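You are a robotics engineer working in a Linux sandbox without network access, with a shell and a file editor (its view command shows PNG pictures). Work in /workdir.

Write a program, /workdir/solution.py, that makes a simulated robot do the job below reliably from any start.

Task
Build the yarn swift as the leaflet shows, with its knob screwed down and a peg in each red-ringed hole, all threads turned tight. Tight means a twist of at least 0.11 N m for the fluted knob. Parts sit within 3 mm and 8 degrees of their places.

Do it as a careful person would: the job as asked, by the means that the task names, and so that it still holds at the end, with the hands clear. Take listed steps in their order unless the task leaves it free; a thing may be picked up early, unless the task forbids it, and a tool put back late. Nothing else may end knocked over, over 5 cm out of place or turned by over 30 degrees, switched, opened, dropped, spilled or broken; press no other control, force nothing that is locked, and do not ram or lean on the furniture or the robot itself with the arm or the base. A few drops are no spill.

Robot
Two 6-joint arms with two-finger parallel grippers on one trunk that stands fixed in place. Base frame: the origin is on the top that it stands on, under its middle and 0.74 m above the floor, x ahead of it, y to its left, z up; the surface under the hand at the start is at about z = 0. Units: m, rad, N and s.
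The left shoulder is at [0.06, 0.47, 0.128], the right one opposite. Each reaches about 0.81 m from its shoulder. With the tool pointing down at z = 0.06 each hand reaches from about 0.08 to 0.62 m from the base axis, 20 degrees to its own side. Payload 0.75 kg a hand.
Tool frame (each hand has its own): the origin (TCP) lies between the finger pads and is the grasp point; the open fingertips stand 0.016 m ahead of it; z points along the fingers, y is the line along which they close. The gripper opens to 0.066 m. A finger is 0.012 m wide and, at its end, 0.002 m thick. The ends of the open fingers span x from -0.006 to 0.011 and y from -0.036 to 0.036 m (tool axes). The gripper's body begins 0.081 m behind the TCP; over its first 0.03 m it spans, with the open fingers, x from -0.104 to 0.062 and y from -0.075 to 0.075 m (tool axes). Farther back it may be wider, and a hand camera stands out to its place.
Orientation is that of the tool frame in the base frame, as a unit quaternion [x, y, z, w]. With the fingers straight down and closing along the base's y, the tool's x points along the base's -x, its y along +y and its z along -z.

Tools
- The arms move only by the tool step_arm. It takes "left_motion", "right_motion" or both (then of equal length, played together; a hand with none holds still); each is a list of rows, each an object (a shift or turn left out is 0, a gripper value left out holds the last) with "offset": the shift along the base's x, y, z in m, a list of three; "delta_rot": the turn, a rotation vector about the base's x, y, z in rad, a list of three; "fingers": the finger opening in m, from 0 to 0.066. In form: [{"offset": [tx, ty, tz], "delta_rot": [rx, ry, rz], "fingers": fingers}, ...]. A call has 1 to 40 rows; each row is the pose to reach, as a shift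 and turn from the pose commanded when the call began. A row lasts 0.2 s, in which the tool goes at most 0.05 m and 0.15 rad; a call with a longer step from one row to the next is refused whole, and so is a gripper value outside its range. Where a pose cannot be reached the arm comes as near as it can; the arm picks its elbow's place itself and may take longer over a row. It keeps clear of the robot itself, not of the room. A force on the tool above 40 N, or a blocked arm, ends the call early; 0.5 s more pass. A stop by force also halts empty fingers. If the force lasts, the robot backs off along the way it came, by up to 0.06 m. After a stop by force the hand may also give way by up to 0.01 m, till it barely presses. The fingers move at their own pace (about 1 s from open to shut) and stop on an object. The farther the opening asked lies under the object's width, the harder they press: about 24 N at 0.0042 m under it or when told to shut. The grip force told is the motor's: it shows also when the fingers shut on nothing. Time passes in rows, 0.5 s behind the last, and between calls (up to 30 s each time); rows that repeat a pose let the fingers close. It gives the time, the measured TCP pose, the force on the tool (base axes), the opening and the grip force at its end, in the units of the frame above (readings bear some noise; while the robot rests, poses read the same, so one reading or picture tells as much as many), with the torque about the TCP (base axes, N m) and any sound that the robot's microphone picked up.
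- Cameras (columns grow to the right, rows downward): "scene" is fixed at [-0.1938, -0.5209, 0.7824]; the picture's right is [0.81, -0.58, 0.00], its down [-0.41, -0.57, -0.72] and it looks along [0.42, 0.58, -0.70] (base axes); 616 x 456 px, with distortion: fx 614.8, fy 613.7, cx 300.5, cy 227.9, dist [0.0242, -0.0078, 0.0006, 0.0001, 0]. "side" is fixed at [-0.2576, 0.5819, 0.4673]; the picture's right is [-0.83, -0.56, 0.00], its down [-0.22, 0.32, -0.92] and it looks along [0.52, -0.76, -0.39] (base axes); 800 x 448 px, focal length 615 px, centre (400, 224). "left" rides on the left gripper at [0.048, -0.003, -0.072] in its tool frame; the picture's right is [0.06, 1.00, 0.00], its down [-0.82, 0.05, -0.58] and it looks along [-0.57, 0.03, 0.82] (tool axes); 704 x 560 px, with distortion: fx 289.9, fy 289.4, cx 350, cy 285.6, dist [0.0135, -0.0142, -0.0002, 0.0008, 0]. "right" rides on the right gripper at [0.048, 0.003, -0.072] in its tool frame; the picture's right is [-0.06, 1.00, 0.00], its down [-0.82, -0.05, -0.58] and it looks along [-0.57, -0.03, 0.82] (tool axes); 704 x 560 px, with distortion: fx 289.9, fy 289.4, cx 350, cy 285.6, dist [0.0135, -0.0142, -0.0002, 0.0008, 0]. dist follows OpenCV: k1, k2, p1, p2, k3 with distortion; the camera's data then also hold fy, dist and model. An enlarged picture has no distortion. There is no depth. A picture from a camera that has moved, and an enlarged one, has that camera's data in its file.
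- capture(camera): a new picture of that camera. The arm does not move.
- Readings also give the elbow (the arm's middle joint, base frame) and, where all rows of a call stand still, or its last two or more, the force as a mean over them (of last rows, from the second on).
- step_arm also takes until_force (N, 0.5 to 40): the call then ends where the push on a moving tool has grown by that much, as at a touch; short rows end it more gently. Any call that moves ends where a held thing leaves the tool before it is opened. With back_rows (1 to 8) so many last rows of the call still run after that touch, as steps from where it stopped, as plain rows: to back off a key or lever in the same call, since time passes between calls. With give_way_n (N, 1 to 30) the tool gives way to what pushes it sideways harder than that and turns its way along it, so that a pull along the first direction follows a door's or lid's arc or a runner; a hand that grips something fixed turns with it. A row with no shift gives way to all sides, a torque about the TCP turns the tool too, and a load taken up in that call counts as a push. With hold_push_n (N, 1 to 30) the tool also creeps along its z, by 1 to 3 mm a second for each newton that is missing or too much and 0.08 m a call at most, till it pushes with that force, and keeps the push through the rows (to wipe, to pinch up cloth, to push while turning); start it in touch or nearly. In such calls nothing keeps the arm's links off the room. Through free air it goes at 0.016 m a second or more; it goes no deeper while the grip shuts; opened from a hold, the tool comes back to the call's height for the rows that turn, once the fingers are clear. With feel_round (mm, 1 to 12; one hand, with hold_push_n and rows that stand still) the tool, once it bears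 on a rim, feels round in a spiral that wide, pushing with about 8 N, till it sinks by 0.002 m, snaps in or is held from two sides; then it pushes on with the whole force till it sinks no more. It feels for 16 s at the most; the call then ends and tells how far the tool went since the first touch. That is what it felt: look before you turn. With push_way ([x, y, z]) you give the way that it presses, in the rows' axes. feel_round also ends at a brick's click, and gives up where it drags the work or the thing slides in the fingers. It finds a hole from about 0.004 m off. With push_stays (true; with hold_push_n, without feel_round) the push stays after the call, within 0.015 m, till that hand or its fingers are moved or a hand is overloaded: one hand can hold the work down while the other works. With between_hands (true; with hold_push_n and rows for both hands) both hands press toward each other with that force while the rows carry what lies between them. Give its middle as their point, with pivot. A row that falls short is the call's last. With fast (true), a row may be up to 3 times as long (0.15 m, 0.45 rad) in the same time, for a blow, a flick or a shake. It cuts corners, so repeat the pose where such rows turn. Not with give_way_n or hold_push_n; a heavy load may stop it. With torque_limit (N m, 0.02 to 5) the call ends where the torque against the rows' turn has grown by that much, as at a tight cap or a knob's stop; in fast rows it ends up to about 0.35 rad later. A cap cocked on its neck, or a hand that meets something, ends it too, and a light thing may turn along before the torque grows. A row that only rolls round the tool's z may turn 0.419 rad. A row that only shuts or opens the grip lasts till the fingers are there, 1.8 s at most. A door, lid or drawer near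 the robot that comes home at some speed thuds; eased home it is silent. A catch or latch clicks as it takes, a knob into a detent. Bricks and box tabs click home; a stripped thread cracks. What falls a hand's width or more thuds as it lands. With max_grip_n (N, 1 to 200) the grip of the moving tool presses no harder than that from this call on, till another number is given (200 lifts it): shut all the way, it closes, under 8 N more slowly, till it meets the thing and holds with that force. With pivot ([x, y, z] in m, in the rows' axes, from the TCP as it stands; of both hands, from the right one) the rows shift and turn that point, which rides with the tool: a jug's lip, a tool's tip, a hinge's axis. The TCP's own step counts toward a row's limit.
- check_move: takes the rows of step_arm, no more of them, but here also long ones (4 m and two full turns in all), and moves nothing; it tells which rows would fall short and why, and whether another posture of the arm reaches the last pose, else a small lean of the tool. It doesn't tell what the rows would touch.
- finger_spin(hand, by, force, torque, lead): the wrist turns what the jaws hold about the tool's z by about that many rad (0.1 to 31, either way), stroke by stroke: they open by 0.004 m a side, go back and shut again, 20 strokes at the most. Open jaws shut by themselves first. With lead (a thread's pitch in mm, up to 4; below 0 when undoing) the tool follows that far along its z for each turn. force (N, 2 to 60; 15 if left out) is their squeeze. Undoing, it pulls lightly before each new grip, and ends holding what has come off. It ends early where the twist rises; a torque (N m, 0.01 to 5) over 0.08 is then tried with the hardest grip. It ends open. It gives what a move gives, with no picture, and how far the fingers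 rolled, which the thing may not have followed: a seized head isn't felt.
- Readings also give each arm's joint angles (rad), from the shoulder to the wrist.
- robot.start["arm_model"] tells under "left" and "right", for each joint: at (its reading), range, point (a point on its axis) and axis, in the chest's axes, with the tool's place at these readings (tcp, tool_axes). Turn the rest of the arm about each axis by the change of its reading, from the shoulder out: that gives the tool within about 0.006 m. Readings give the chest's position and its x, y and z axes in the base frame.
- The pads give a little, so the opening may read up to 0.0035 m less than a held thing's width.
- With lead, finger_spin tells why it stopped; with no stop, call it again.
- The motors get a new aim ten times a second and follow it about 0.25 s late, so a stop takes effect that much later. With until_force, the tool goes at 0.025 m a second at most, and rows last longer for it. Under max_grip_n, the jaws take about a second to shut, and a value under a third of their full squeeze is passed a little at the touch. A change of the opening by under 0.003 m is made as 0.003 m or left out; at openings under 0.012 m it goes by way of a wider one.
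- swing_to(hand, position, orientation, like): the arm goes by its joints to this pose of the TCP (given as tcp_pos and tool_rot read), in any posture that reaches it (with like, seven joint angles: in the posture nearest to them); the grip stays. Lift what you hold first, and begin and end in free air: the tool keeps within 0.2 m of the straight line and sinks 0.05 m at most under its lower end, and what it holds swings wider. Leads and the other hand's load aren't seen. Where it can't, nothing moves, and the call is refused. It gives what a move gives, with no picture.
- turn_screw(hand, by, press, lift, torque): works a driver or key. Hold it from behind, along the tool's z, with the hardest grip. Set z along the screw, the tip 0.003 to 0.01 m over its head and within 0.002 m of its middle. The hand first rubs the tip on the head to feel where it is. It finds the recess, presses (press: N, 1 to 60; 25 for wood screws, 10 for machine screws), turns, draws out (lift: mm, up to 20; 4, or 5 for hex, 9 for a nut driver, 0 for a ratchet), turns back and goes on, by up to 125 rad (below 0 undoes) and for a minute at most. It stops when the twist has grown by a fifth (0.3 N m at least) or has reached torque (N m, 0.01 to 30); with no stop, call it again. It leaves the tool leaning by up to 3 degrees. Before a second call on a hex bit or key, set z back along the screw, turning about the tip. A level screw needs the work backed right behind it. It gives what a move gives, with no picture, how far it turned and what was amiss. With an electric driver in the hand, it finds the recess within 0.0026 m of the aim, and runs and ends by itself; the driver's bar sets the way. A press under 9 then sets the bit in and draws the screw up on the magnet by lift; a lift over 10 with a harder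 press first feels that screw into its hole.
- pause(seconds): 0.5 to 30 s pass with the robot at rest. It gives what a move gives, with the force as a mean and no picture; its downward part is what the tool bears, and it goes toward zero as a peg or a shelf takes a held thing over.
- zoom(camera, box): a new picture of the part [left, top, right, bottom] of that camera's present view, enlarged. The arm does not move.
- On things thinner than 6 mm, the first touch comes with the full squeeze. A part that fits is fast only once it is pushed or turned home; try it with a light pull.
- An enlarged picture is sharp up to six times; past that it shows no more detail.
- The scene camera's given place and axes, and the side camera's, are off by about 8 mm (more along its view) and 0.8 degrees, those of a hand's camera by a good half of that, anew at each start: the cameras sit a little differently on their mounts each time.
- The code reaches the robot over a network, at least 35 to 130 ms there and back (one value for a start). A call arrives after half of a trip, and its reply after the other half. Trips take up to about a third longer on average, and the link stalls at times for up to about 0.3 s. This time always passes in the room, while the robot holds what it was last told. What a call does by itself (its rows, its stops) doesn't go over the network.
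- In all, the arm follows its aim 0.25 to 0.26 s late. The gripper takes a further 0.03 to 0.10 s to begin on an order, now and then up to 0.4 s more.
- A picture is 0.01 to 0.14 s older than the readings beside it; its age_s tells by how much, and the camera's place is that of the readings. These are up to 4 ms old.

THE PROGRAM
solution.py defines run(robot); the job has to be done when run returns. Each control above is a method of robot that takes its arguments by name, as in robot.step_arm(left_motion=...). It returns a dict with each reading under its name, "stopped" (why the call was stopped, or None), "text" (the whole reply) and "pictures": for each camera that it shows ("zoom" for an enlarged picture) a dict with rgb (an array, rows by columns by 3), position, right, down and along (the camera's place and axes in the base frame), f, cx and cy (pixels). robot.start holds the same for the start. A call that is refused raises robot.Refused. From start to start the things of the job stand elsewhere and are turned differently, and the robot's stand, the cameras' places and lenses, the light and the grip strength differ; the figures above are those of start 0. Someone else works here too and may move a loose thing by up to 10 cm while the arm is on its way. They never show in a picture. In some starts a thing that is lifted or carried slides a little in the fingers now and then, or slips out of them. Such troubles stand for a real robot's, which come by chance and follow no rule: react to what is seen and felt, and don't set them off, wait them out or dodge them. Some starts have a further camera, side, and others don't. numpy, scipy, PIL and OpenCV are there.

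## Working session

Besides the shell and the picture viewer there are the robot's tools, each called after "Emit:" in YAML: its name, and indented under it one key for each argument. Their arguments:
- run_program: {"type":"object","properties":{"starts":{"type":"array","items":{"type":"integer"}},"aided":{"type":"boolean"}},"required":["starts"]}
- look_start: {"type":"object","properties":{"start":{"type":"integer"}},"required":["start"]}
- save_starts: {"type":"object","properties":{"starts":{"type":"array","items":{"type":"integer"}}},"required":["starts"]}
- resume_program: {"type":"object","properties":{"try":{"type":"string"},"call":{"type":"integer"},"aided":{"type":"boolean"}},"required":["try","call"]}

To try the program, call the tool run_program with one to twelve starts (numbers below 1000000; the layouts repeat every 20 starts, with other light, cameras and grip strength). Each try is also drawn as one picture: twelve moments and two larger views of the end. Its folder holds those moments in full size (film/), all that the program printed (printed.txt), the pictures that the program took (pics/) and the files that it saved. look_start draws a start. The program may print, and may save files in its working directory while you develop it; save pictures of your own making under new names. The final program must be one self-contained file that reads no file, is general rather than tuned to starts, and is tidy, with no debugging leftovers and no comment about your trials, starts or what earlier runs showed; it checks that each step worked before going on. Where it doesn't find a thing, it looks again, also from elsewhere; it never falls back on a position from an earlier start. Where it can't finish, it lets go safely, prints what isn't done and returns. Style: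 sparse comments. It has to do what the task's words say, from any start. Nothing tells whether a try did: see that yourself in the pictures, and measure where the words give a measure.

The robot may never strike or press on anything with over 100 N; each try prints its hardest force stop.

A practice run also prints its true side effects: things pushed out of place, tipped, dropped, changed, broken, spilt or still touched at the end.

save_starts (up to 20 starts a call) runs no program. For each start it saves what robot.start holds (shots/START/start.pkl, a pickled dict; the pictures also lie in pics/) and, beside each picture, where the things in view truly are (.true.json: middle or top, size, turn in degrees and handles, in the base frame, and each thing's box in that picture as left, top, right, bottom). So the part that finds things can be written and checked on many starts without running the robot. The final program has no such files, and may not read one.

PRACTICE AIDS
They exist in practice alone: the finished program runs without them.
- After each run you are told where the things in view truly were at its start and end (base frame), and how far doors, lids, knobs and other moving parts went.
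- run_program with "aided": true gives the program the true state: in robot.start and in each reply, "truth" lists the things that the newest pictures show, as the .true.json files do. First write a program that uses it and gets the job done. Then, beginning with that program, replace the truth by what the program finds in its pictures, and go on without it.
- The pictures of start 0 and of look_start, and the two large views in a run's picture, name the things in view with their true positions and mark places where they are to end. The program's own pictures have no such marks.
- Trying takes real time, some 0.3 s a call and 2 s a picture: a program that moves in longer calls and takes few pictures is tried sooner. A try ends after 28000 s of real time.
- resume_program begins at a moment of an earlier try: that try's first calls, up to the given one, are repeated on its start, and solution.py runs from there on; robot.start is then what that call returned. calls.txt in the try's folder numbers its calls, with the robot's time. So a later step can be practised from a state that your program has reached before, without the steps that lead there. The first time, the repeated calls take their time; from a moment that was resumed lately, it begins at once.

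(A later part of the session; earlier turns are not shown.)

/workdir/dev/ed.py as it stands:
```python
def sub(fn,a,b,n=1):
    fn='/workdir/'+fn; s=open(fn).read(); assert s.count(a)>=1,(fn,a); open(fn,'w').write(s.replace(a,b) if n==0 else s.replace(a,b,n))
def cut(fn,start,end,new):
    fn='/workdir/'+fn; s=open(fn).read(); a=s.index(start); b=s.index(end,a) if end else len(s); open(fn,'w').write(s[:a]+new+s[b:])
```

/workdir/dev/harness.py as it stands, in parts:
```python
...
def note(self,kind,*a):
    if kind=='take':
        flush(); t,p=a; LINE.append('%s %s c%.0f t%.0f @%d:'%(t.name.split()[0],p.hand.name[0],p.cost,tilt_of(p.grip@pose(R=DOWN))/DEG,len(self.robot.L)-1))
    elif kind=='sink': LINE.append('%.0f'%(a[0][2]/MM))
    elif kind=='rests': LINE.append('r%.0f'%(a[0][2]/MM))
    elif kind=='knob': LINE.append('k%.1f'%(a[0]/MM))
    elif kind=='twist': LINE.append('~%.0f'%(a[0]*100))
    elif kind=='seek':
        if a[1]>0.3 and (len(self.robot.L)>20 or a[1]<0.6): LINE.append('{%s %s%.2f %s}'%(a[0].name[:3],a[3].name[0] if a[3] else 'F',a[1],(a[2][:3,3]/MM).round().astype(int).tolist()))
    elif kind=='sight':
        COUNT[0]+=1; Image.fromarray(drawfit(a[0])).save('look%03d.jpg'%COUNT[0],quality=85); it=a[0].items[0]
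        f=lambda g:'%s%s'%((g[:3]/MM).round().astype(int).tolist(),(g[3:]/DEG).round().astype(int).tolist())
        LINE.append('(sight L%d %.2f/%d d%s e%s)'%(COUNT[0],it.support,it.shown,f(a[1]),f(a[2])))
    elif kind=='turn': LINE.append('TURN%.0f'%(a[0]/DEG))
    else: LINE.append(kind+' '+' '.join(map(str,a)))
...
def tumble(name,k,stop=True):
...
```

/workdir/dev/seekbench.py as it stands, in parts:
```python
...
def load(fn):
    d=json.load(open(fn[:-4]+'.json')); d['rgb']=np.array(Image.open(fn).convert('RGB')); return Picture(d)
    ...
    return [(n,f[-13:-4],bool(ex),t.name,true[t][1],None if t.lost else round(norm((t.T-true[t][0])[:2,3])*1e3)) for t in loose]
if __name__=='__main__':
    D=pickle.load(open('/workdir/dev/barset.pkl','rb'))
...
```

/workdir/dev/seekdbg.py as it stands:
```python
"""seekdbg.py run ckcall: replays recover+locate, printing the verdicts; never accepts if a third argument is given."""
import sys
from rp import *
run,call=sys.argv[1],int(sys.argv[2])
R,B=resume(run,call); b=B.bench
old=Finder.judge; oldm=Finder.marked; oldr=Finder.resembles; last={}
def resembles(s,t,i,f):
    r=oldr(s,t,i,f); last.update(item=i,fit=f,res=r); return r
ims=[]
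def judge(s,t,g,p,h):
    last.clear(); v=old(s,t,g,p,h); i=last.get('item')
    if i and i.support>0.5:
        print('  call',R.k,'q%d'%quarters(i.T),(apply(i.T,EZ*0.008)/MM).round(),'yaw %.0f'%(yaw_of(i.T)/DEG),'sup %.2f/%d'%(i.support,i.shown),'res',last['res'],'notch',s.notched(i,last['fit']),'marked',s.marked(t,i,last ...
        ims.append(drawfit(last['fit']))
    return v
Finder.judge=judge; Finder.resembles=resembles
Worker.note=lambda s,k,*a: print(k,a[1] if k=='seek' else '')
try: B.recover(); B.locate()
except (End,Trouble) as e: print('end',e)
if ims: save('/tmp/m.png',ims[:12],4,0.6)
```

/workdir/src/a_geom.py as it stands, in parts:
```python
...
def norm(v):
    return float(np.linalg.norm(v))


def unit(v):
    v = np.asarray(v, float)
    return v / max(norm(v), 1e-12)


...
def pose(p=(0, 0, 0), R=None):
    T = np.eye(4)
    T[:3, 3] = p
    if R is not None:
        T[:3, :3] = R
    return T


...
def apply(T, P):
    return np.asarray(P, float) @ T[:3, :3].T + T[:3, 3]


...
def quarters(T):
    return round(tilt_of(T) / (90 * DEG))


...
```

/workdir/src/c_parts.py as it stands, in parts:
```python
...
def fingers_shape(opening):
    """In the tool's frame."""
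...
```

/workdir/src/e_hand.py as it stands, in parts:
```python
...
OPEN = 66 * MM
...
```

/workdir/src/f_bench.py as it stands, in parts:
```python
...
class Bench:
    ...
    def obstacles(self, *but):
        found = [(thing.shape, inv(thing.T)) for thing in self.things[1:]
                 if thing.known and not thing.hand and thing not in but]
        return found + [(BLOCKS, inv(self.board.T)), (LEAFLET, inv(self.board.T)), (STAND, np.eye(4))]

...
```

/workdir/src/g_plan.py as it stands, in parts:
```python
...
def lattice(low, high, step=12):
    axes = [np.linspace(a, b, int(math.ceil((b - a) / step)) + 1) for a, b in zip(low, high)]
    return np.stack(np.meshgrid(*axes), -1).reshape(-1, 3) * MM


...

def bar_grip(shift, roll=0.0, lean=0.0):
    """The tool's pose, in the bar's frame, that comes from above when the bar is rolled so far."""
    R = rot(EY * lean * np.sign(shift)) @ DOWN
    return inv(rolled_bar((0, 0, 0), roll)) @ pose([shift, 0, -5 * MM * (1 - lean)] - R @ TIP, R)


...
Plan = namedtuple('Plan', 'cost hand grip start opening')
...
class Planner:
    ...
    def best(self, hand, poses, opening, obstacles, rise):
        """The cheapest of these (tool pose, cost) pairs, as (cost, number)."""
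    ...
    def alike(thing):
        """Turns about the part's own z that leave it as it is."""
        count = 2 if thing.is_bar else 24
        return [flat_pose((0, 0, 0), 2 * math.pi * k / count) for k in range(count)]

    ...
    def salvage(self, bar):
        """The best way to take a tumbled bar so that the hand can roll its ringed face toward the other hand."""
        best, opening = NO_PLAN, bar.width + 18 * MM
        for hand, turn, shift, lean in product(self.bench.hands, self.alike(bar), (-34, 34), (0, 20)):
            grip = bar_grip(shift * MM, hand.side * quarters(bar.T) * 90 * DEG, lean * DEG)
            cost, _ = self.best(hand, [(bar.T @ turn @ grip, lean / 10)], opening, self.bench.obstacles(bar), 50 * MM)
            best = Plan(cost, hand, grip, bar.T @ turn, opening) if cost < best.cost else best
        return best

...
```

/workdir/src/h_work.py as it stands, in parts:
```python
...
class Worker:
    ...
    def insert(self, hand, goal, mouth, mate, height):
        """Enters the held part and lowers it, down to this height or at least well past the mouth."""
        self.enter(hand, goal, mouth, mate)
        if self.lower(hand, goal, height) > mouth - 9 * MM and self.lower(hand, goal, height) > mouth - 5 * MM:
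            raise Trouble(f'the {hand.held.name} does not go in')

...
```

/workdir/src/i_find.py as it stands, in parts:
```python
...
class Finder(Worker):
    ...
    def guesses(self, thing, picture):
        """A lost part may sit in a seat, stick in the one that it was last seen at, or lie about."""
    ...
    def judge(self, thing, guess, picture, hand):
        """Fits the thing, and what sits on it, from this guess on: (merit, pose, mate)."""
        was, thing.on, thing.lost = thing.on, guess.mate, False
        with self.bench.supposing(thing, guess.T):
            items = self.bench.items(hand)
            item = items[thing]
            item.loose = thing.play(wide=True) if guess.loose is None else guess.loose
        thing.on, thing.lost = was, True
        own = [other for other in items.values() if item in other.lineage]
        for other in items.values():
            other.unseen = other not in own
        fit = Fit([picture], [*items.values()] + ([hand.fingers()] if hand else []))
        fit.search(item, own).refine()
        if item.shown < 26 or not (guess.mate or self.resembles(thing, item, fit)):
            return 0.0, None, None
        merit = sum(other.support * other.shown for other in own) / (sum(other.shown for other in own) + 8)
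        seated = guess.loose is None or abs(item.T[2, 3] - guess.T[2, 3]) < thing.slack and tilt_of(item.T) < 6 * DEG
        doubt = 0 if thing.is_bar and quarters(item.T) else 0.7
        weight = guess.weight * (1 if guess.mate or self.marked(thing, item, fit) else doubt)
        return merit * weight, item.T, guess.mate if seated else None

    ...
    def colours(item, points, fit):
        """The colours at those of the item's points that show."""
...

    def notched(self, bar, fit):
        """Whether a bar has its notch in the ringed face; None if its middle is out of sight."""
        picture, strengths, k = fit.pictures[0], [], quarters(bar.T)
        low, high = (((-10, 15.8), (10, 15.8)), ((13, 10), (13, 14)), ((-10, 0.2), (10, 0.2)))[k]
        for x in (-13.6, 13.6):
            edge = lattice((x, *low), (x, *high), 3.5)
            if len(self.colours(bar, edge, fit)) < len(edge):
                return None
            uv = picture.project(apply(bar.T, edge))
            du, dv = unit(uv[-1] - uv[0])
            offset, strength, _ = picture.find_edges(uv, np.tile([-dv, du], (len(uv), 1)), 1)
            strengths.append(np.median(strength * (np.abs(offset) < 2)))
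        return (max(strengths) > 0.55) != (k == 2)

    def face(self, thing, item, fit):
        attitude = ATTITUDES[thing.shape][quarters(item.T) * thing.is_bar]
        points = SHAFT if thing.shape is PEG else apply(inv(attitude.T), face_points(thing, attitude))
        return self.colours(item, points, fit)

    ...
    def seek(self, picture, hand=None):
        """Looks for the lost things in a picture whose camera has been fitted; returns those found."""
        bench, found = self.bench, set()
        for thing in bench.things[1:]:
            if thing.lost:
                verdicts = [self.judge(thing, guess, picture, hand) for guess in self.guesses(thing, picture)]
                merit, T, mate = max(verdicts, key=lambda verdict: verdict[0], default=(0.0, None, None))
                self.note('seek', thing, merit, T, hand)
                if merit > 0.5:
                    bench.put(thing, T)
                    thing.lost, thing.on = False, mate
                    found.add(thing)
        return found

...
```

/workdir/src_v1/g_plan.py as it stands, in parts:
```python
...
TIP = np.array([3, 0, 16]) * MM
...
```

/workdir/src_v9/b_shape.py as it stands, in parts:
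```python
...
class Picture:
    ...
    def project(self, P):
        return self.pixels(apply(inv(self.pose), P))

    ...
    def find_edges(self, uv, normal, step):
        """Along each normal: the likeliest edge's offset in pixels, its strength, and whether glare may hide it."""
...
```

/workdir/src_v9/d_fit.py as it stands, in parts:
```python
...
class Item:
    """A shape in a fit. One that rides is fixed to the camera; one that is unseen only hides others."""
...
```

View /tmp/m.png

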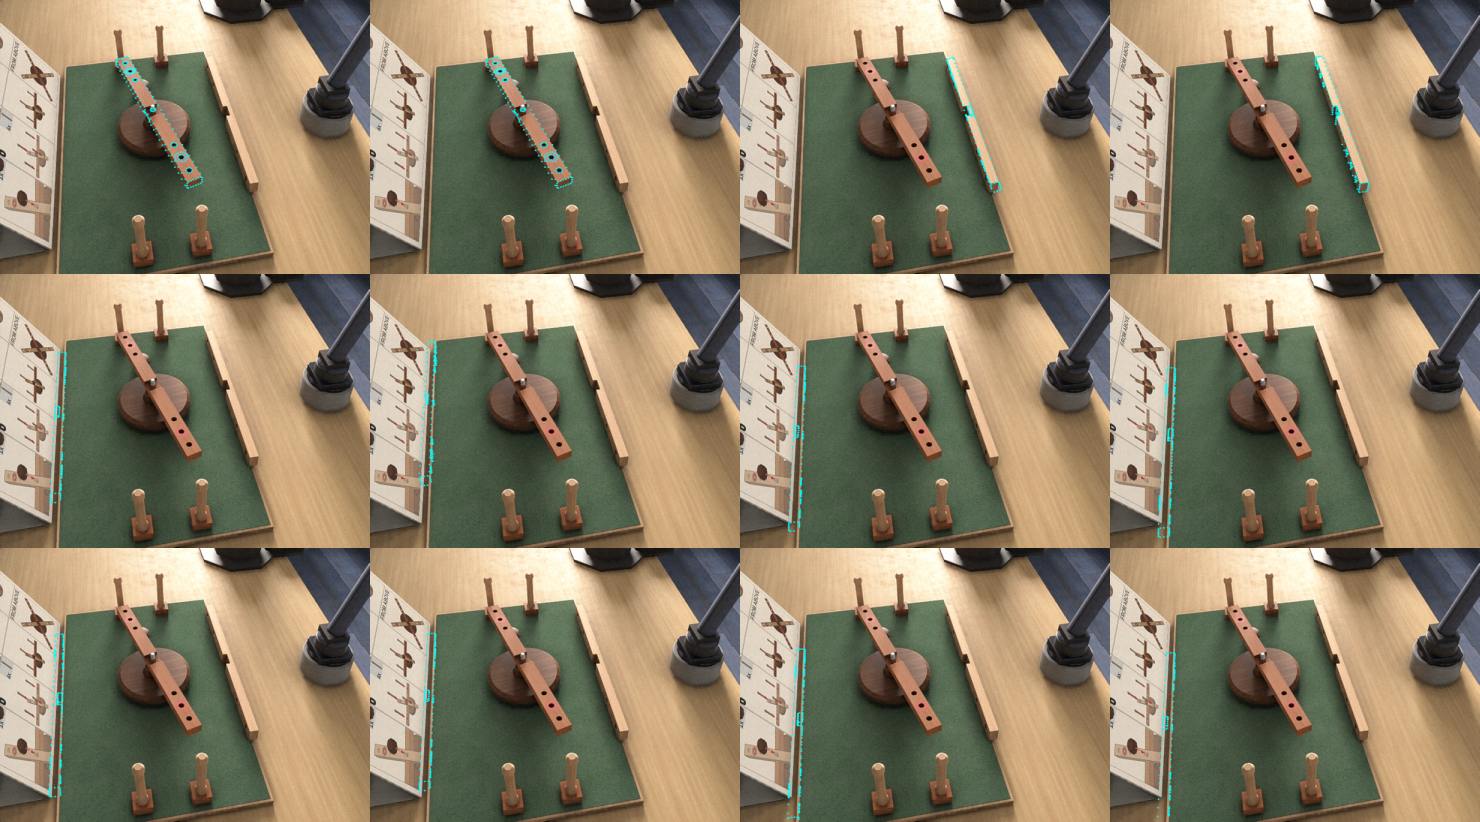

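```bash
cd /workdir && python - <<'E'
import sys; sys.path.insert(0,'dev')
from ed import *
cut('src/i_find.py','    def notched(self','    def face(self','''    def notched(self, bar, fit):
        """Whether a bar has its notch in the ringed face; None if that does not show."""
        picture, strengths, k, brown = fit.pictures[0], [], quarters(bar.T), bar.shape is BROWN
        low, high = [((-10, 15.8), (10, 15.8)), ((13, 2 + 8 * brown), (13, 6 + 8 * brown)), ((-10, 0.2), (10, 0.2))][k]
        for x in (-13.6, 13.6):
            edge = lattice((x, *low), (x, *high), 3.5)
            if len(self.colours(bar, edge, fit)) < len(edge):
                return None
            uv = picture.project(apply(bar.T, edge))
            du, dv = unit(uv[-1] - uv[0])
            offset, strength, _ = picture.find_edges(uv, np.tile([-dv, du], (len(uv), 1)), 1)
            strengths.append(np.median(strength * (np.abs(offset) < 2)))
        self.note('walls', k, strengths)
        if k == 1:
            return brown if min(strengths) > 0.5 else None
        return (max(strengths) > 0.55) != (k == 2)

''')
sub('src/i_find.py','''        doubt = 0 if thing.is_bar and quarters(item.T) else 0.7
''','''        doubt = 0 if thing.is_bar and thing.fell and (self.wary or quarters(item.T)) else 0.7
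''')
sub('src/g_plan.py','''def bar_grip(shift, roll=0.0, lean=0.0):''','''def bar_grip(shift, roll, lean=0.0, depth=5 * MM):''')
sub('src/g_plan.py','''pose([shift, 0, -5 * MM * (1 - lean)] - R @ TIP, R)''','''pose([shift, 0, 5 * MM * lean - depth] - R @ TIP, R)''')
cut('src/g_plan.py','        for hand, turn, shift, lean in','            best = Plan(cost, hand, grip, bar.T','''        ways = product(self.bench.hands, self.alike(bar), (-34, 34), ((0, 5, 0), (20, 5, 2), (0, 1, 8), (0, -2.5, 12)))
        for hand, turn, shift, (lean, depth, cost) in ways:
            grip = bar_grip(shift * MM, hand.side * quarters(bar.T) * 90 * DEG, lean * DEG, depth * MM)
            cost, _ = self.best(hand, [(bar.T @ turn @ grip, cost)], opening, self.bench.obstacles(bar), 50 * MM)
''')
sub('dev/harness.py',"    elif kind=='turn':","    elif kind=='walls': pass\n    elif kind=='turn':")
sub('dev/seekdbg.py',"print(k,a[1] if k=='seek' else '')","print(k,a[1]) if k=='seek' else last.update(walls=np.round(a[1],2))")
sub('dev/seekdbg.py',"'merit %.2f'%v[0]","last.get('walls'),'merit %.2f'%v[0]")
E
cd dev; for a in "062_start3033 117" "061_start0 $(ls ../runs/061_start0/*.ck | sed 's/.*c\([0-9]*\).ck/\1/' | sort -n | sed -n 3p)" "062_start3038 $(ls ../runs/062_start3038/*.ck | sed 's/.*c\([0-9]*\).ck/\1/' | sort -n | sed -n 3p)"; do echo $a; python seekdbg.py ../runs/$a | cut -c1-150; done
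python - <<'E'
import pickle
D=pickle.load(open('/workdir/dev/barset.pkl','rb')); print(len(D), sum(bool(r[4]) for r in D))
E
```

```text
062_start3033 117
seek 0.06843033509700176
  call 124 q0 [349. -12.  73.] yaw 105 sup 0.81/229 res False notch True marked True [0.9 0.9] merit 0.00 0
  call 124 q0 [349. -11.  74.] yaw 104 sup 0.81/229 res False notch True marked True [0.9 0.9] merit 0.00 1
  call 124 q1 [193. -33.  13.] yaw 90 sup 0.75/163 res True notch None marked False [0.2 0.1] merit 0.00 2
  call 124 q1 [200. -28.  21.] yaw -90 sup 0.72/171 res True notch False marked True [0.9 0.9] merit 0.55 3
  call 124 q1 [530. -25.  15.] yaw -90 sup 0.74/183 res True notch None marked False [0.  0.3] merit 0.00 4
  call 124 q1 [530. -56.  17.] yaw -90 sup 0.62/181 res True notch None marked False [0.2 0.3] merit 0.00 5
  call 124 q1 [531.  23.  15.] yaw -91 sup 0.71/188 res True notch None marked False [0.3 0.4] merit 0.00 6
  call 124 q1 [529.  38.  24.] yaw 90 sup 0.68/265 res True notch None marked False [0.3 0.3] merit 0.00 7
  call 124 q1 [531.  13.  23.] yaw 90 sup 0.51/210 res True notch None marked False [0.3 0.3] merit 0.00 8
  call 124 q1 [530.  -0.  15.] yaw -90 sup 0.78/186 res True notch None marked False [0.3 0.3] merit 0.00 9
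  call 124 q1 [529.  61.  24.] yaw 89 sup 0.65/248 res True notch None marked False [0.3 0.4] merit 0.00 10
  call 124 q1 [531.  61.  15.] yaw -90 sup 0.80/172 res True notch None marked False [0.4 0.2] merit 0.00 11
  call 124 q1 [193. -78.  13.] yaw 90 sup 0.77/151 res True notch None marked False [0.2 0.1] merit 0.00 12
  call 124 q2 [349. -13.  72.] yaw 105 sup 0.91/218 res True notch False marked False [0.9 0.9] merit 0.00 13
  call 124 q2 [349. -12.  73.] yaw 105 sup 0.91/219 res True notch False marked False [0.9 0.9] merit 0.00 14
seek 0.5486892995272884
061_start0 91
  call 95 q1 [123.  56.  24.] yaw 89 sup 0.64/233 res True notch None marked False [0.1 0.1] merit 0.00 0
  call 95 q1 [123.  57.  22.] yaw -91 sup 0.99/229 res True notch True marked True [0.8 0.9] merit 0.77 1
  call 95 q1 [123.  66.  25.] yaw 89 sup 0.58/229 res True notch None marked False [0.  0.1] merit 0.00 2
  call 95 q1 [123.  58.  24.] yaw -91 sup 0.96/231 res True notch True marked True [0.8 0.9] merit 0.74 3
  call 95 q1 [124. 106.  24.] yaw 89 sup 0.89/190 res True notch None marked False None merit 0.00 4
  call 95 q1 [123. 102.  24.] yaw -91 sup 0.89/194 res True notch None marked False None merit 0.00 5
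  call 95 q1 [121.   8.  25.] yaw -91 sup 0.51/326 res True notch None marked False [0.1 0.1] merit 0.00 6
  call 95 q1 [107. -32.  21.] yaw 90 sup 0.67/270 res False notch None marked False [0.3 0.1] merit 0.00 7
seek 0.7660318546394497
062_start3038 94
  call 98 q1 [140.   4.  26.] yaw 88 sup 0.61/271 res True notch None marked False [0.1 0.1] merit 0.00 0
  call 98 q1 [141.   4.  25.] yaw -92 sup 0.66/232 res True notch None marked False [0.1 0. ] merit 0.00 1
  call 98 q1 [142.   1.  22.] yaw 88 sup 0.65/330 res True notch None marked False [0.1 0.1] merit 0.00 2
  call 98 q1 [141.   1.  25.] yaw -92 sup 0.78/269 res True notch None marked False [0.9 0. ] merit 0.00 3
  call 98 q1 [140. -40.  21.] yaw 88 sup 0.61/304 res True notch None marked False [0.1 0.1] merit 0.00 4
  call 98 q1 [141. -16.  26.] yaw -92 sup 0.59/263 res True notch None marked False [0.  0.1] merit 0.00 5
  call 98 q1 [ 137. -116.   22.] yaw 88 sup 0.58/333 res True notch None marked False [0.1 0.1] merit 0.00 6
  call 98 q1 [ 137. -118.   25.] yaw -92 sup 0.51/285 res True notch None marked False [0.  0.1] merit 0.00 7
  call 98 q1 [ 138. -101.   22.] yaw 88 sup 0.56/343 res True notch None marked False [0.2 0.1] merit 0.00 8
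  call 98 q1 [141.  46.  26.] yaw 88 sup 0.76/177 res True notch None marked False None merit 0.00 9
  call 98 q1 [142.  52.  26.] yaw -92 sup 0.90/204 res True notch None marked False None merit 0.00 10
  call 98 q1 [139. -65.  22.] yaw 88 sup 0.51/322 res True notch None marked False [0.1 0.1] merit 0.00 11
  call 98 q1 [139. -50.  26.] yaw -92 sup 0.53/265 res True notch None marked False [0.1 0.1] merit 0.00 12
  call 98 q1 [ 135. -181.   20.] yaw 88 sup 0.62/305 res True notch None marked False [0.1 0.1] merit 0.00 13
  call 98 q1 [ 135. -181.   22.] yaw -92 sup 0.58/266 res False notch None marked False [0.  0.1] merit 0.00 14
  call 98 q2 [137. -10.  15.] yaw 88 sup 0.54/226 res True notch True marked True [0.1 0.2] merit 0.41 15
seek 0.4137021333871729
end call 101: zoom
661 468Traceback (most recent call last):
  File "/workdir/dev/seekdbg.py", line 18, in <module>
    try: B.recover(); B.locate()
                      ~~~~~~~~^^
  File "/workdir/src/i_find.py", line 335, in locate
    wanted -= self.survey(hand) if hand else set()
              ~~~~~~~~~~~^^^^^^
  File "/workdir/src/i_find.py", line 267, in survey
    items = bench.look(hand)
  File "/workdir/src/f_bench.py", line 172, in look
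    self.picture = picture = picture or hand.picture()
                                        ~~~~~~~~~~~~^^
  File "/workdir/src/e_hand.py", line 115, in picture
    picture = Picture(self.robot.capture(camera=self.name)['pictures'][self.name])
                      ~~~~~~~~~~~~~~~~~~~~~~~~~~~~~~~~~~~~~~~~~~~~~~~~^^^^^^^^^^^
KeyError: 'right'
```

```bash
cd /workdir && cat > dev/fellbench.py <<'E'
"""Seeks one upright bar, flagged as fallen, in the stored pictures."""
import sys,pickle,json,multiprocessing,time; sys.path[:0]=['/workdir/src']
from j_job import *
import f_bench
from PIL import Image
def load(fn):
    d=json.load(open(fn[:-4]+'.json')); d['rgb']=np.array(Image.open(fn).convert('RGB')); return Picture(d)
f_bench.Hand=lambda *a:None
def one(rec):
    n,f,cam,its,ex=rec; out=[]
    for name in ('brown','pale'):
        B=Finder(None); b=B.bench; pic=load(f); pic.pose=cam
        for t,(a,T,sup,shown) in zip(b.things,its): t.T=T; t.lost=False
        t=getattr(b,name); true=t.T; shown=its[b.things.index(t)][3]; t.lost=t.fell=True
        class H:
            held=None
            def fingers(s): return Item(fingers_shape(OPEN),ex[0],rides=True,unseen=True)
        t0=time.process_time()
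        V=[B.judge(t,g,pic,H() if ex else None) for g in B.guesses(t,pic)]
        V=[(m,quarters(T),round(norm(apply(T,EZ*.008)-apply(true,EZ*.008))*1e3)) for m,T,_ in V if m>0]
        out.append((n,f,bool(ex),name,shown,V,time.process_time()-t0))
    return out
if __name__=='__main__':
    D=pickle.load(open('/workdir/dev/barset.pkl','rb'))[int(sys.argv[1])::int(sys.argv[2])]
    with multiprocessing.Pool(2) as p: R=sum(p.map(one,D,4),[])
    pickle.dump(R,open('/tmp/fell.pkl','wb'))
    print('time',np.mean([r[-1] for r in R]))
    for hand in (False,True):
        for name in ('brown','pale'):
            r=[x for x in R if x[2]==hand and x[3]==name]
            right=lambda x:max([m for m,q,e in x[5] if q==0 and e<=20],default=0)
            wrong=lambda x:max([(round(m,2),q,e) for m,q,e in x[5] if q or e>20],default=(0,))
            print('hand' if hand else 'zoom',name,len(r),'in view',sum(x[4]>100 for x in r),'found',sum(right(x)>max(0.5,wrong(x)[0]) for x in r),
                  'wrong>0.4',[(x[0],x[1][-13:-4],wrong(x),round(right(x),2)) for x in r if wrong(x)[0]>0.4])
E
OMP_NUM_THREADS=1 OPENBLAS_NUM_THREADS=1 timeout 3000 python dev/fellbench.py 0 5
```

```text
Still running in the background as job /tmp/bash_jobs.1000/7a0eecd3a65c (pid 14349).
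```

```bash
cat /tmp/bash_jobs.1000/7a0eecd3a65c/stdout /tmp/bash_jobs.1000/7a0eecd3a65c/stderr
```

```text
time 5.893331718312029
zoom brown 45 in view 45 found 41 wrong>0.4 [(60, '/002_zoom', (np.float64(0.46), 1, 15), np.float64(0.71)), (63, '/002_zoom', (np.float64(0.55), 1, 6), np.float64(0.72)), (81, '/002_zoom', (np.float64(0.51), 1, 8), np.float64(0.65)), (89, '/002_zoom', (np.float64(0.52), 1, 2), np.float64(0.72)), (98, '/003_zoom', (np.float64(0.72), 0, 21), np.float64(0.74)), (116, '/002_zoom', (np.float64(0.61), 1, 5), np.float64(0.72)), (122, '/003_zoom', (np.float64(0.71), 0, 22), np.float64(0.73)), (123, '/002_zoom', (np.float64(0.63), 1, 8), np.float64(0.74)), (130, '/002_zoom', (np.float64(0.63), 1, 6), np.float64(0.63)), (139, '/003_zoom', (np.float64(0.42), 2, 40), np.float64(0.76)), (141, '/002_zoom', (np.float64(0.61), 1, 4), np.float64(0.7)), (147, '/002_zoom', (np.float64(0.54), 1, 3), np.float64(0.68)), (148, '/002_zoom', (np.float64(0.59), 1, 4), np.float64(0.72)), (152, '/003_zoom', (np.float64(0.7), 0, 21), np.float64(0.71)), (155, '/002_zoom', (np.float64(0.58), 1, 5), np.float64(0.67)), (171, '/002_zoom', (np.float64(0.56), 1, 9), np.float64(0.7)), (175, '/003_zoom', (np.float64(0.69), 0, 22), np.float64(0.68)), (176, '/002_zoom', (np.float64(0.42), 1, 98), np.float64(0.61)), (204, '/002_zoom', (np.float64(0.46), 1, 10), np.float64(0.72)), (210, '/003_zoom', (np.float64(0.44), 1, 27), np.float64(0.71)), (211, '/002_zoom', (np.float64(0.56), 1, 12), np.float64(0.64)), (212, '/002_zoom', (np.float64(0.6), 1, 5), np.float64(0.71)), (216, '/002_zoom', (np.float64(0.5), 1, 6), np.float64(0.71)), (213, '/002_zoom', (np.float64(0.45), 1, 16), np.float64(0.71)), (214, '/002_zoom', (np.float64(0.52), 1, 5), np.float64(0.72))]
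zoom pale 45 in view 45 found 44 wrong>0.4 [(98, '/003_zoom', (np.float64(0.44), 2, 48), np.float64(0.73)), (122, '/003_zoom', (np.float64(0.45), 2, 314), np.float64(0.75)), (136, '/003_zoom', (np.float64(0.52), 2, 307), np.float64(0.59)), (144, '/002_zoom', (np.float64(0.42), 1, 176), np.float64(0.75)), (129, '/003_zoom', (np.float64(0.44), 2, 309), np.float64(0.74)), (141, '/002_zoom', (np.float64(0.43), 2, 93), np.float64(0.73)), (146, '/003_zoom', (np.float64(0.41), 2, 303), np.float64(0.77)), (152, '/003_zoom', (np.float64(0.74), 0, 22), np.float64(0.75)), (154, '/002_zoom', (np.float64(0.57), 2, 293), np.float64(0.59)), (203, '/003_zoom', (np.float64(0.44), 1, 17), np.float64(0.74)), (204, '/002_zoom', (np.float64(0.55), 1, 154), np.float64(0.75)), (223, '/003_zoom', (np.float64(0.59), 2, 301), np.float64(0.78))]
hand brown 88 in view 29 found 19 wrong>0.4 [(64, '017_right', (np.float64(0.5), 1, 107), 0), (68, '/011_left', (np.float64(0.45), 1, 5), np.float64(0.6)), (82, '018_right', (np.float64(0.46), 1, 8), np.float64(0.72)), (89, '021_right', (np.float64(0.46), 2, 155), 0), (93, '/010_left', (np.float64(0.61), 2, 4), np.float64(0.69)), (94, '/010_left', (np.float64(0.49), 1, 7), 0), (108, '/011_left', (np.float64(0.46), 1, 6), np.float64(0.63)), (109, '/013_left', (np.float64(0.5), 1, 6), np.float64(0.68)), (120, '/010_left', (np.float64(0.45), 1, 5), np.float64(0.6)), (115, '/010_left', (np.float64(0.45), 1, 318), 0), (125, '018_right', (np.float64(0.46), 1, 17), np.float64(0.71)), (133, '018_right', (np.float64(0.42), 1, 8), np.float64(0.73)), (141, '019_right', (np.float64(0.48), 1, 8), 0), (143, '/011_left', (np.float64(0.49), 1, 18), 0), (155, '019_right', (np.float64(0.42), 1, 8), np.float64(0.7)), (157, '022_right', (np.float64(0.51), 2, 96), np.float64(0.69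)), (173, '/012_left', (np.float64(0.64), 2, 4), 0), (177, '019_right', (np.float64(0.47), 2, 60), np.float64(0.66)), (179, '/011_left', (np.float64(0.51), 1, 4), 0), (180, '/010_left', (np.float64(0.52), 1, 6), np.float64(0.6)), (204, '019_right', (np.float64(0.57), 2, 194), 0), (215, '021_right', (np.float64(0.41), 1, 8), np.float64(0.67)), (217, '019_right', (np.float64(0.43), 2, 96), np.float64(0.69)), (221, '/012_left', (np.float64(0.56), 2, 97), 0), (224, '020_right', (np.float64(0.65), 2, 194), 0)]
hand pale 88 in view 82 found 48 wrong>0.4 [(173, '/012_left', (np.float64(0.66), 2, 241), np.float64(0.71)), (180, '/010_left', (np.float64(0.54), 1, 324), np.float64(0.65)), (205, '018_right', (np.float64(0.41), 1, 11), np.float64(0.7)), (207, '/011_left', (np.float64(0.48), 0, 250), 0)]
```

```bash
cd /workdir && python - <<'E'
import sys; sys.path.insert(0,'dev')
from ed import *
sub('src/i_find.py','''        doubt = 0 if thing.is_bar and thing.fell and (self.wary or quarters(item.T)) else 0.7
''','''        doubt = 0 if thing.is_bar and quarters(item.T) else 0.7
''')
sub('src/i_find.py','''                if merit > 0.5:
''','''                if merit > 0.7 or merit > 0.5 and not (thing.is_bar and quarters(T)):
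''')
sub('src/i_find.py',"        self.note('walls', k, strengths)\n","")
E
cat > /tmp/inject.txt <<'E'
tumble('pale',1)
tumble('pale',1)
tumble('brown',1)
tumble('pale',2)
tumble('brown',2)
tumble('pale',1)
E
```

```text
(no output)
```

Emit:
run_program:
  starts: [3033,3042,3050,3051,3052,3055]

```text
start 3033: the program ran to its end; ended at 432 s after 178 calls; force stops 0; side effects: none; picture: runs/063_start3033/film.png
truly, at the start (base frame, m): swift base middle [0.346, -0.023, 0.044], turned 8.0 degrees; thick bearing washer middle [0.412, 0.146, 0.013], turned -151.0 degrees; brown swift arm middle [0.235, 0.0, 0.017], turned -90.0 degrees; pale swift arm middle [0.475, 0.0, 0.017], turned -90.0 degrees; skein peg middle [0.395, -0.23, 0.063], turned -90.0 degrees; skein peg middle [0.395, 0.23, 0.063], turned -90.0 degrees; skein peg middle [0.305, -0.23, 0.063], turned -90.0 degrees; skein peg middle [0.305, 0.23, 0.063], turned -90.0 degrees; fluted knob middle [0.359, -0.145, 0.02], turned 158.0 degrees; green felt board middle [0.36, 0.0, 0.013], turned -90.0 degrees; swift leaflet middle [0.63, -0.02, 0.133], turned -90.0 degrees
truly, at the end (base frame, m): swift base middle [0.346, -0.023, 0.044], turned 8.0 degrees; thick bearing washer middle [0.347, -0.023, 0.047], turned 173.0 degrees; brown swift arm middle [0.346, -0.023, 0.059], turned -74.0 degrees; pale swift arm middle [0.346, -0.022, 0.059], turned 16.0 degrees; skein peg middle [0.395, -0.23, 0.063], turned -90.0 degrees; skein peg middle [0.395, 0.23, 0.063], turned -90.0 degrees; skein peg middle [0.305, -0.23, 0.063], turned -90.0 degrees; skein peg middle [0.305, 0.23, 0.063], turned -90.0 degrees; fluted knob middle [0.359, -0.145, 0.02], turned 158.0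 degrees; green felt board middle [0.36, 0.0, 0.013], turned -90.0 degrees; swift leaflet middle [0.63, -0.02, 0.133], turned -90.0 degrees
inject: tumble('pale',1)
washer l c5 t10 @16: 32 22 10 5 1 r-0 r-0
brown r c8 t10 @46: 27 24 20 17 r0 r0
pale l c3 t20 @75: (sight L31 0.99/244 d[-1, -1, -1][0, 0, 0] e[2, -47, 46][0, 0, 1]) (sight L32 0.94/259 d[0, 1, -1][0, 0, 0] e[1, -22, 26][0, 0, 0]) (sight L33 0.94/294 d[0, 0, -1][0, 0, 0] e[0, 0, 1][0, 0, 0]) (sight L34 0.87/296 d[0, 0, 0][0, 0, 0] e[-1, 0, 0][0, 0, 0]) 16 5 0 ![tumbled L39] {pal F0.51 [207, -28, 21]} {pal F0.75 [209, -29, 21]}
pale r c0 t90 @125: (sight L45 0.93/203 d[0, 2, -4][0, 0, -1] e[0, 48, 52][0, 0, 0]) (sight L46 0.93/238 d[2, -1, -1][0, 0, 0] e[-2, 23, 21][0, 0, 0]) (sight L47 0.86/282 d[-1, 0, 0][0, 0, 0] e[2, -1, 4][0, -1, 0]) (sight L48 0.90/284 d[1, -1, -1][0, 0, 0] e[-1, 1, -2][0, 0, 0]) 18 15 8 r-1 r-0
left: 6 calls 179

start 3042: the program ran to its end; ended at 446 s after 188 calls; force stops 0; side effects: none; picture: runs/063_start3042/film.png
truly, at the start (base frame, m): swift base middle [0.35, 0.0, 0.044], turned -90.0 degrees; thick bearing washer middle [0.345, 0.183, 0.013], turned -17.0 degrees; brown swift arm middle [0.235, 0.0, 0.017], turned -90.0 degrees; pale swift arm middle [0.475, 0.0, 0.017], turned -90.0 degrees; skein peg middle [0.395, -0.23, 0.063], turned -90.0 degrees; skein peg middle [0.395, 0.23, 0.063], turned -90.0 degrees; skein peg middle [0.305, -0.23, 0.063], turned -90.0 degrees; skein peg middle [0.305, 0.23, 0.063], turned -90.0 degrees; fluted knob middle [0.39, -0.108, 0.02], turned -112.0 degrees; green felt board middle [0.36, 0.0, 0.013], turned -90.0 degrees; swift leaflet middle [0.63, 0.0, 0.133], turned -90.0 degrees
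truly, at the end (base frame, m): swift base middle [0.35, 0.0, 0.044], turned -90.0 degrees; thick bearing washer middle [0.35, 0.0, 0.047], turned 126.0 degrees; brown swift arm middle [0.35, 0.0, 0.059], turned -106.0 degrees; pale swift arm middle [0.351, 0.0, 0.059], turned 164.0 degrees; skein peg middle [0.395, -0.23, 0.063], turned -90.0 degrees; skein peg middle [0.395, 0.23, 0.063], turned -90.0 degrees; skein peg middle [0.305, -0.23, 0.063], turned -90.0 degrees; skein peg middle [0.305, 0.23, 0.063], turned -90.0 degrees; fluted knob middle [0.39, -0.108, 0.02], turned -112.0 degrees; green felt board middle [0.36, 0.0, 0.013], turned -90.0 degrees; swift leaflet middle [0.63, 0.0, 0.133], turned -90.0 degrees
inject: tumble('pale',1)
washer l c6 t20 @21: 32 22 11 5 2 r1 r0
brown r c4 t10 @49: 24 20 17 r-0 r0
pale r c2 t20 @77: (sight L31 0.83/211 d[0, -1, -1][-1, 0, 1] e[2, 51, 47][1, 1, -1]) (sight L32 0.94/246 d[0, 0, -1][0, 0, 0] e[-2, 22, 23][0, 0, 0]) (sight L33 0.86/276 d[0, 0, -1][0, 0, 0] e[1, -1, 3][0, -1, 0]) (sight L34 0.85/334 d[0, 0, 0][0, 0, 0] e[0, 0, -1][0, 0, 0]) <slid [0, 0, 3] [-1, -2, 0] L35> 18 5 0 ![tumbled L39] {pal F0.67 [205, 30, 24]} {pal F0.42 [212, 40, 22]} {pal l0.73 [205, 27, 23]}
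pale r c0 t90 @124: (sight L45 0.99/202 d[3, 2, -4][0, 1, 2] e[-2, 47, 51][0, -1, -1]) (sight L46 0.95/263 d[0, 0, -1][0, 0, 0] e[-3, 22, 21][0, 0, 0]) (sight L47 0.91/349 d[0, 0, -1][0, 0, 0] e[0, 0, 3][-1, 0, 0]) (sight L48 0.95/350 d[0, 0, 0][0, 0, 0] e[0, -1, 3][-1, 0, 0]) 16 13 8 r-1 r-0
left: 6 calls 189

start 3050: the program ran to its end; ended at 365 s after 154 calls; force stops 0; side effects: none; picture: runs/063_start3050/film.png
truly, at the start (base frame, m): swift base middle [0.3, -0.05, 0.044], turned -90.0 degrees; thick bearing washer middle [0.351, 0.05, 0.013], turned 85.0 degrees; brown swift arm middle [0.132, -0.043, 0.014], turned -84.0 degrees; pale swift arm middle [0.425, -0.05, 0.017], turned -90.0 degrees; skein peg middle [0.345, -0.28, 0.063], turned -90.0 degrees; skein peg middle [0.345, 0.18, 0.063], turned -90.0 degrees; skein peg middle [0.255, -0.28, 0.063], turned -90.0 degrees; skein peg middle [0.255, 0.18, 0.063], turned -90.0 degrees; fluted knob middle [0.316, -0.172, 0.02], turned -80.0 degrees; door lever middle [0.722, 0.661, 0.281], turned to -0.0 degrees (shut 0.0, open 40.0); green felt board middle [0.31, -0.05, 0.013], turned -90.0 degrees; swift leaflet middle [0.58, -0.05, 0.133], turned -90.0 degrees
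truly, at the end (base frame, m): swift base middle [0.3, -0.05, 0.044], turned -90.0 degrees; thick bearing washer middle [0.3, -0.05, 0.047], turned 65.0 degrees; brown swift arm middle [0.301, -0.05, 0.059], turned -105.0 degrees; pale swift arm middle [0.425, -0.05, 0.017], turned -90.0 degrees; skein peg middle [0.345, -0.28, 0.063], turned -90.0 degrees; skein peg middle [0.345, 0.18, 0.063], turned -90.0 degrees; skein peg middle [0.255, -0.28, 0.063], turned -90.0 degrees; skein peg middle [0.255, 0.18, 0.063], turned -90.0 degrees; fluted knob middle [0.316, -0.172, 0.02], turned -80.0 degrees; green felt board middle [0.31, -0.05, 0.013], turned -90.0 degrees; swift leaflet middle [0.58, -0.05, 0.133], turned -90.0 degrees
truly, parts that move: door lever turns from 0 (shut) to 40 (open) degrees: -0 at the start, -0 to -0 on the way, -0 at the end
inject: tumble('brown',1)
washer l c5 t10 @21: 33 25 25 r0 r0
brown r c5 t10 @50: (sight L19 0.88/277 d[-2, 0, -3][0, 1, 0] e[1, 49, 50][0, 0, 0]) (sight L20 0.79/303 d[1, -1, -2][2, -1, 0] e[0, 24, 24][-2, 1, 0]) (sight L21 0.83/440 d[0, 0, 1][-1, 0, 0] e[0, 0, 1][1, 0, 0]) (sight L22 0.83/429 d[0, 0, 0][0, 0, 0] e[0, -1, 0][0, 0, 0]) 15 4 -0 ![tumbled L27] {bro F0.39 [151, 177, 23]} {bro F0.72 [157, 28, 21]}
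brown l c0 t90 @103: (sight L33 0.89/274 d[1, 0, -1][-1, 0, 0] e[1, -51, 47][1, 0, 0]) (sight L34 0.95/322 d[1, 0, 0][0, 0, 0] e[0, -20, 23][0, 0, 0]) (sight L35 0.94/378 d[0, 0, 0][0, 0, 0] e[-1, 1, 3][0, 0, 0]) (sight L36 0.94/375 d[0, 0, 0][0, 0, 0] e[0, -2, -4][-1, 0, 0]) 26 24 19 18 r0 r1
left: 7 calls 155

start 3051: the program ran to its end; ended at 584 s after 241 calls; force stops 0; side effects: none; picture: runs/063_start3051/film.png
truly, at the start (base frame, m): swift base middle [0.35, -0.05, 0.044], turned -90.0 degrees; thick bearing washer middle [0.409, 0.063, 0.013], turned 101.0 degrees; brown swift arm middle [0.249, 0.259, 0.015], turned 94.0 degrees; pale swift arm middle [0.475, -0.05, 0.017], turned -90.0 degrees; skein peg middle [0.395, -0.28, 0.063], turned -90.0 degrees; skein peg middle [0.395, 0.18, 0.063], turned -90.0 degrees; skein peg middle [0.305, -0.28, 0.063], turned -90.0 degrees; skein peg middle [0.305, 0.18, 0.063], turned -90.0 degrees; fluted knob middle [0.468, -0.263, 0.02], turned -67.0 degrees; green felt board middle [0.36, -0.05, 0.013], turned -90.0 degrees; swift leaflet middle [0.632, -0.067, 0.133], turned -90.0 degrees
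truly, at the end (base frame, m): swift base middle [0.35, -0.05, 0.044], turned -90.0 degrees; thick bearing washer middle [0.349, -0.05, 0.047], turned 98.0 degrees; brown swift arm middle [0.35, -0.05, 0.059], turned 106.0 degrees; pale swift arm middle [0.35, -0.05, 0.059], turned -165.0 degrees; skein peg middle [0.395, -0.28, 0.063], turned -90.0 degrees; skein peg middle [0.395, 0.18, 0.063], turned -90.0 degrees; skein peg middle [0.305, -0.28, 0.063], turned -90.0 degrees; skein peg middle [0.305, 0.18, 0.063], turned -90.0 degrees; fluted knob middle [0.468, -0.263, 0.02], turned -67.0 degrees; green felt board middle [0.36, -0.05, 0.013], turned -90.0 degrees; swift leaflet middle [0.632, -0.067, 0.133], turned -90.0 degrees; green packing board middle [0.45, -0.05, -0.281], turned -90.0 degrees
inject: tumble('pale',2)
washer l c5 t20 @16: 33 24 10 7 0 r-0 r-0
brown l c4 t10 @50: 26 24 19 16 r0 r0
pale r c2 t10 @101: (sight L33 0.90/278 d[-4, -1, 1][1, 0, 2] e[4, 69, -3][0, 0, -2]) (sight L34 0.91/355 d[0, 0, 0][0, 0, 0] e[-1, 30, 0][0, 0, 0]) (sight L35 0.79/469 d[0, 0, 0][0, 0, 0] e[1, -1, 1][0, 0, 0]) (sight L36 0.85/465 d[0, 0, 0][0, 0, 0] e[-1, 0, 0][0, 0, 0]) 17 4 0 ![tumbled L41] {pal l0.65 [196, 29, 24]} {pal F0.70 [197, 31, 27]} {pal F0.62 [202, 18, 18]} {pal l0.66 [196, 29, 25]} {pal l0.69 [196, 29, 25]} {pal r0.68 [196, 29, 25]} {pal l0.30 [517, -40, 6]} {pal r0.52 [511, -73, 24]} {pal l0.72 [196, 28, 24]}
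pale r c0 t180 @171: (sight L52 0.91/194 d[-1, -1, 0][0, 0, 1] e[0, 70, -2][1, 0, -1]) (sight L53 0.93/257 d[0, 0, 0][0, 0, 0] e[0, 29, 0][0, 0, 0]) (sight L54 0.96/335 d[0, 0, 0][0, 0, 0] e[1, 1, 0][0, 0, 0]) (sight L55 0.96/336 d[0, 0, 0][0, 0, 0] e[1, 0, 0][0, 0, 0]) 15 2 0 ![the pale bar has to be taken differently L60]
pale r c1 t10 @214: 17 13 9 r-0 r-0
left: 6 calls 242

start 3052: the program ran to its end; ended at 304 s after 133 calls; force stops 0; side effects: none; picture: runs/063_start3052/film.png
truly, at the start (base frame, m): swift base middle [0.367, 0.08, 0.044], turned 90.0 degrees; thick bearing washer middle [0.465, 0.276, 0.013], turned 17.0 degrees; brown swift arm middle [0.18, 0.18, 0.016], turned -69.0 degrees; pale swift arm middle [0.469, 0.052, 0.017], turned -89.0 degrees; skein peg middle [0.393, -0.179, 0.063], turned -89.0 degrees; skein peg middle [0.384, 0.28, 0.063], turned -89.0 degrees; skein peg middle [0.303, -0.181, 0.063], turned -89.0 degrees; skein peg middle [0.294, 0.279, 0.063], turned -89.0 degrees; fluted knob middle [0.411, -0.116, 0.02], turned 8.0 degrees; green felt board middle [0.354, 0.05, 0.013], turned -89.0 degrees; swift leaflet middle [0.63, 0.05, 0.133], turned -90.0 degrees
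truly, at the end (base frame, m): swift base middle [0.367, 0.08, 0.044], turned 90.0 degrees; thick bearing washer middle [0.367, 0.081, 0.047], turned -6.0 degrees; brown swift arm middle [0.367, 0.08, 0.059], turned -105.0 degrees; pale swift arm middle [0.469, 0.052, 0.017], turned -89.0 degrees; skein peg middle [0.393, -0.179, 0.063], turned -89.0 degrees; skein peg middle [0.384, 0.281, 0.063], turned -89.0 degrees; skein peg middle [0.303, -0.181, 0.063], turned -89.0 degrees; skein peg middle [0.294, 0.279, 0.063], turned -89.0 degrees; fluted knob middle [0.411, -0.116, 0.02], turned 8.0 degrees; green felt board middle [0.354, 0.05, 0.013], turned -89.0 degrees; swift leaflet middle [0.63, 0.05, 0.133], turned -90.0 degrees
inject: tumble('brown',2)
{bro r0.43 [187, 184, 8]} {bro l0.67 [186, 177, 9]}
washer l c4 t0 @21: 34 22 11 4 2 r-0 r-0
brown l c2 t0 @49: (sight L21 0.98/185 d[-6, 4, -3][0, 0, -1] e[7, -75, -1][0, 0, 1]) (sight L22 0.99/233 d[0, 0, 0][0, 0, 0] e[0, -30, 1][0, -1, 0]) (sight L23 0.99/267 d[0, 0, 0][0, 0, 0] e[0, 0, 1][0, 0, 0]) (sight L24 0.99/268 d[0, 0, 0][0, 0, 0] e[0, 1, 1][0, 0, 0]) 14 3 2 ![tumbled L29] {bro r0.71 [196, 66, 26]}
brown r c0 t180 @90: (sight L34 0.89/283 d[4, -2, 0][1, 0, 1] e[-4, 72, -3][-1, 0, -1]) (sight L35 0.85/385 d[-1, 0, 0][-1, 0, 0] e[2, 30, 2][0, 0, 0]) (sight L36 0.84/503 d[0, 0, 0][0, 0, 0] e[1, 0, 1][0, 0, 0]) (sight L37 0.83/503 d[0, 0, 0][0, 0, 0] e[0, -1, 2][0, 0, 0]) 26 20 17 r-0 r-0
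left: 7 calls 134

start 3055: the program ran to its end; ended at 770 s after 276 calls; force stops 0; side effects: none; picture: runs/063_start3055/film.png
truly, at the start (base frame, m): swift base middle [0.352, 0.122, 0.044], turned -99.0 degrees; thick bearing washer middle [0.453, 0.252, 0.013], turned -26.0 degrees; brown swift arm middle [0.197, 0.166, 0.017], turned 78.0 degrees; pale swift arm middle [0.472, 0.044, 0.017], turned 90.0 degrees; skein peg middle [0.39, -0.128, 0.063], turned -88.0 degrees; skein peg middle [0.375, 0.332, 0.063], turned -88.0 degrees; skein peg middle [0.3, -0.131, 0.063], turned -88.0 degrees; skein peg middle [0.285, 0.329, 0.063], turned -88.0 degrees; fluted knob middle [0.397, -0.054, 0.02], turned -9.0 degrees; green felt board middle [0.348, 0.101, 0.013], turned -88.0 degrees; swift leaflet middle [0.63, 0.05, 0.133], turned -90.0 degrees
truly, at the end (base frame, m): swift base middle [0.352, 0.122, 0.044], turned -99.0 degrees; thick bearing washer middle [0.352, 0.123, 0.047], turned -86.0 degrees; brown swift arm middle [0.352, 0.122, 0.059], turned 60.0 degrees; pale swift arm middle [0.352, 0.122, 0.059], turned 150.0 degrees; skein peg middle [0.39, -0.128, 0.063], turned -88.0 degrees; skein peg middle [0.375, 0.332, 0.063], turned -88.0 degrees; skein peg middle [0.3, -0.131, 0.063], turned -88.0 degrees; skein peg middle [0.285, 0.329, 0.063], turned -88.0 degrees; fluted knob middle [0.397, -0.054, 0.02], turned -9.0 degrees; green felt board middle [0.348, 0.101, 0.013], turned -88.0 degrees; swift leaflet middle [0.63, 0.05, 0.133], turned -90.0 degrees
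inject: tumble('pale',1)
washer l c4 t0 @20: ![stopped in row 7 (left hand): the held thing left the tool; the commanded pose is now the measured one L8] {was l0.81 [444, 260, 9]}
washer l c4 t0 @34: 32 21 9 4 1 r-0 r-0
brown l c2 t0 @62: ![stopped in row 9 (left hand): the held thing left the tool; the commanded pose is now the measured one L24] {bro l0.73 [189, 169, 9]}
brown l c2 t0 @75: 25 20 17 r0 r-0
pale l c1 t10 @101: (sight L39 0.97/205 d[-4, 0, -4][-2, 1, 0] e[2, -49, 50][1, -1, 0]) (sight L40 0.95/311 d[0, 1, 0][0, 0, 0] e[2, -22, 25][0, 0, 0]) (sight L41 0.94/357 d[0, 0, 0][0, 0, 0] e[-1, 0, 1][0, 0, 0]) (sight L42 0.92/323 d[0, 0, 0][0, 0, 0] e[-2, 0, -1][0, 0, 0]) 18 4 1 0 ![tumbled L48] {pal F0.66 [200, -4, 21]} {pal F0.53 [200, -20, 21]} {pal r0.66 [195, -7, 23]} {pal r0.68 [194, -8, 24]} {pal l0.67 [195, -8, 22]} {pal r0.45 [501, 12, 26]} {pal r0.58 [194, -7, 23]} {pal r0.82 [194, -7, 23]}
pale l c1 t90 @203: (sight L70 1.00/191 d[-3, 2, -1][-1, -1, 1] e[3, -52, 46][0, 2, -1]) (sight L71 0.99/250 d[1, 0, -1][0, 0, 0] e[1, -22, 24][0, 0, 0]) (sight L72 0.98/332 d[0, 1, -1][0, 0, 0] e[-3, 0, 1][0, 0, 0]) (sight L73 0.97/330 d[0, 0, 0][0, 0, 0] e[1, 1, 2][0, 0, 0]) <slid [0, 0, 3] [0, -3, 0] L75> 13 7 4 0 ![the pale bar has to be taken differently L79]
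pale l c1 t10 @249: 17 13 8 r-0 r-0
left: 6 calls 277
```

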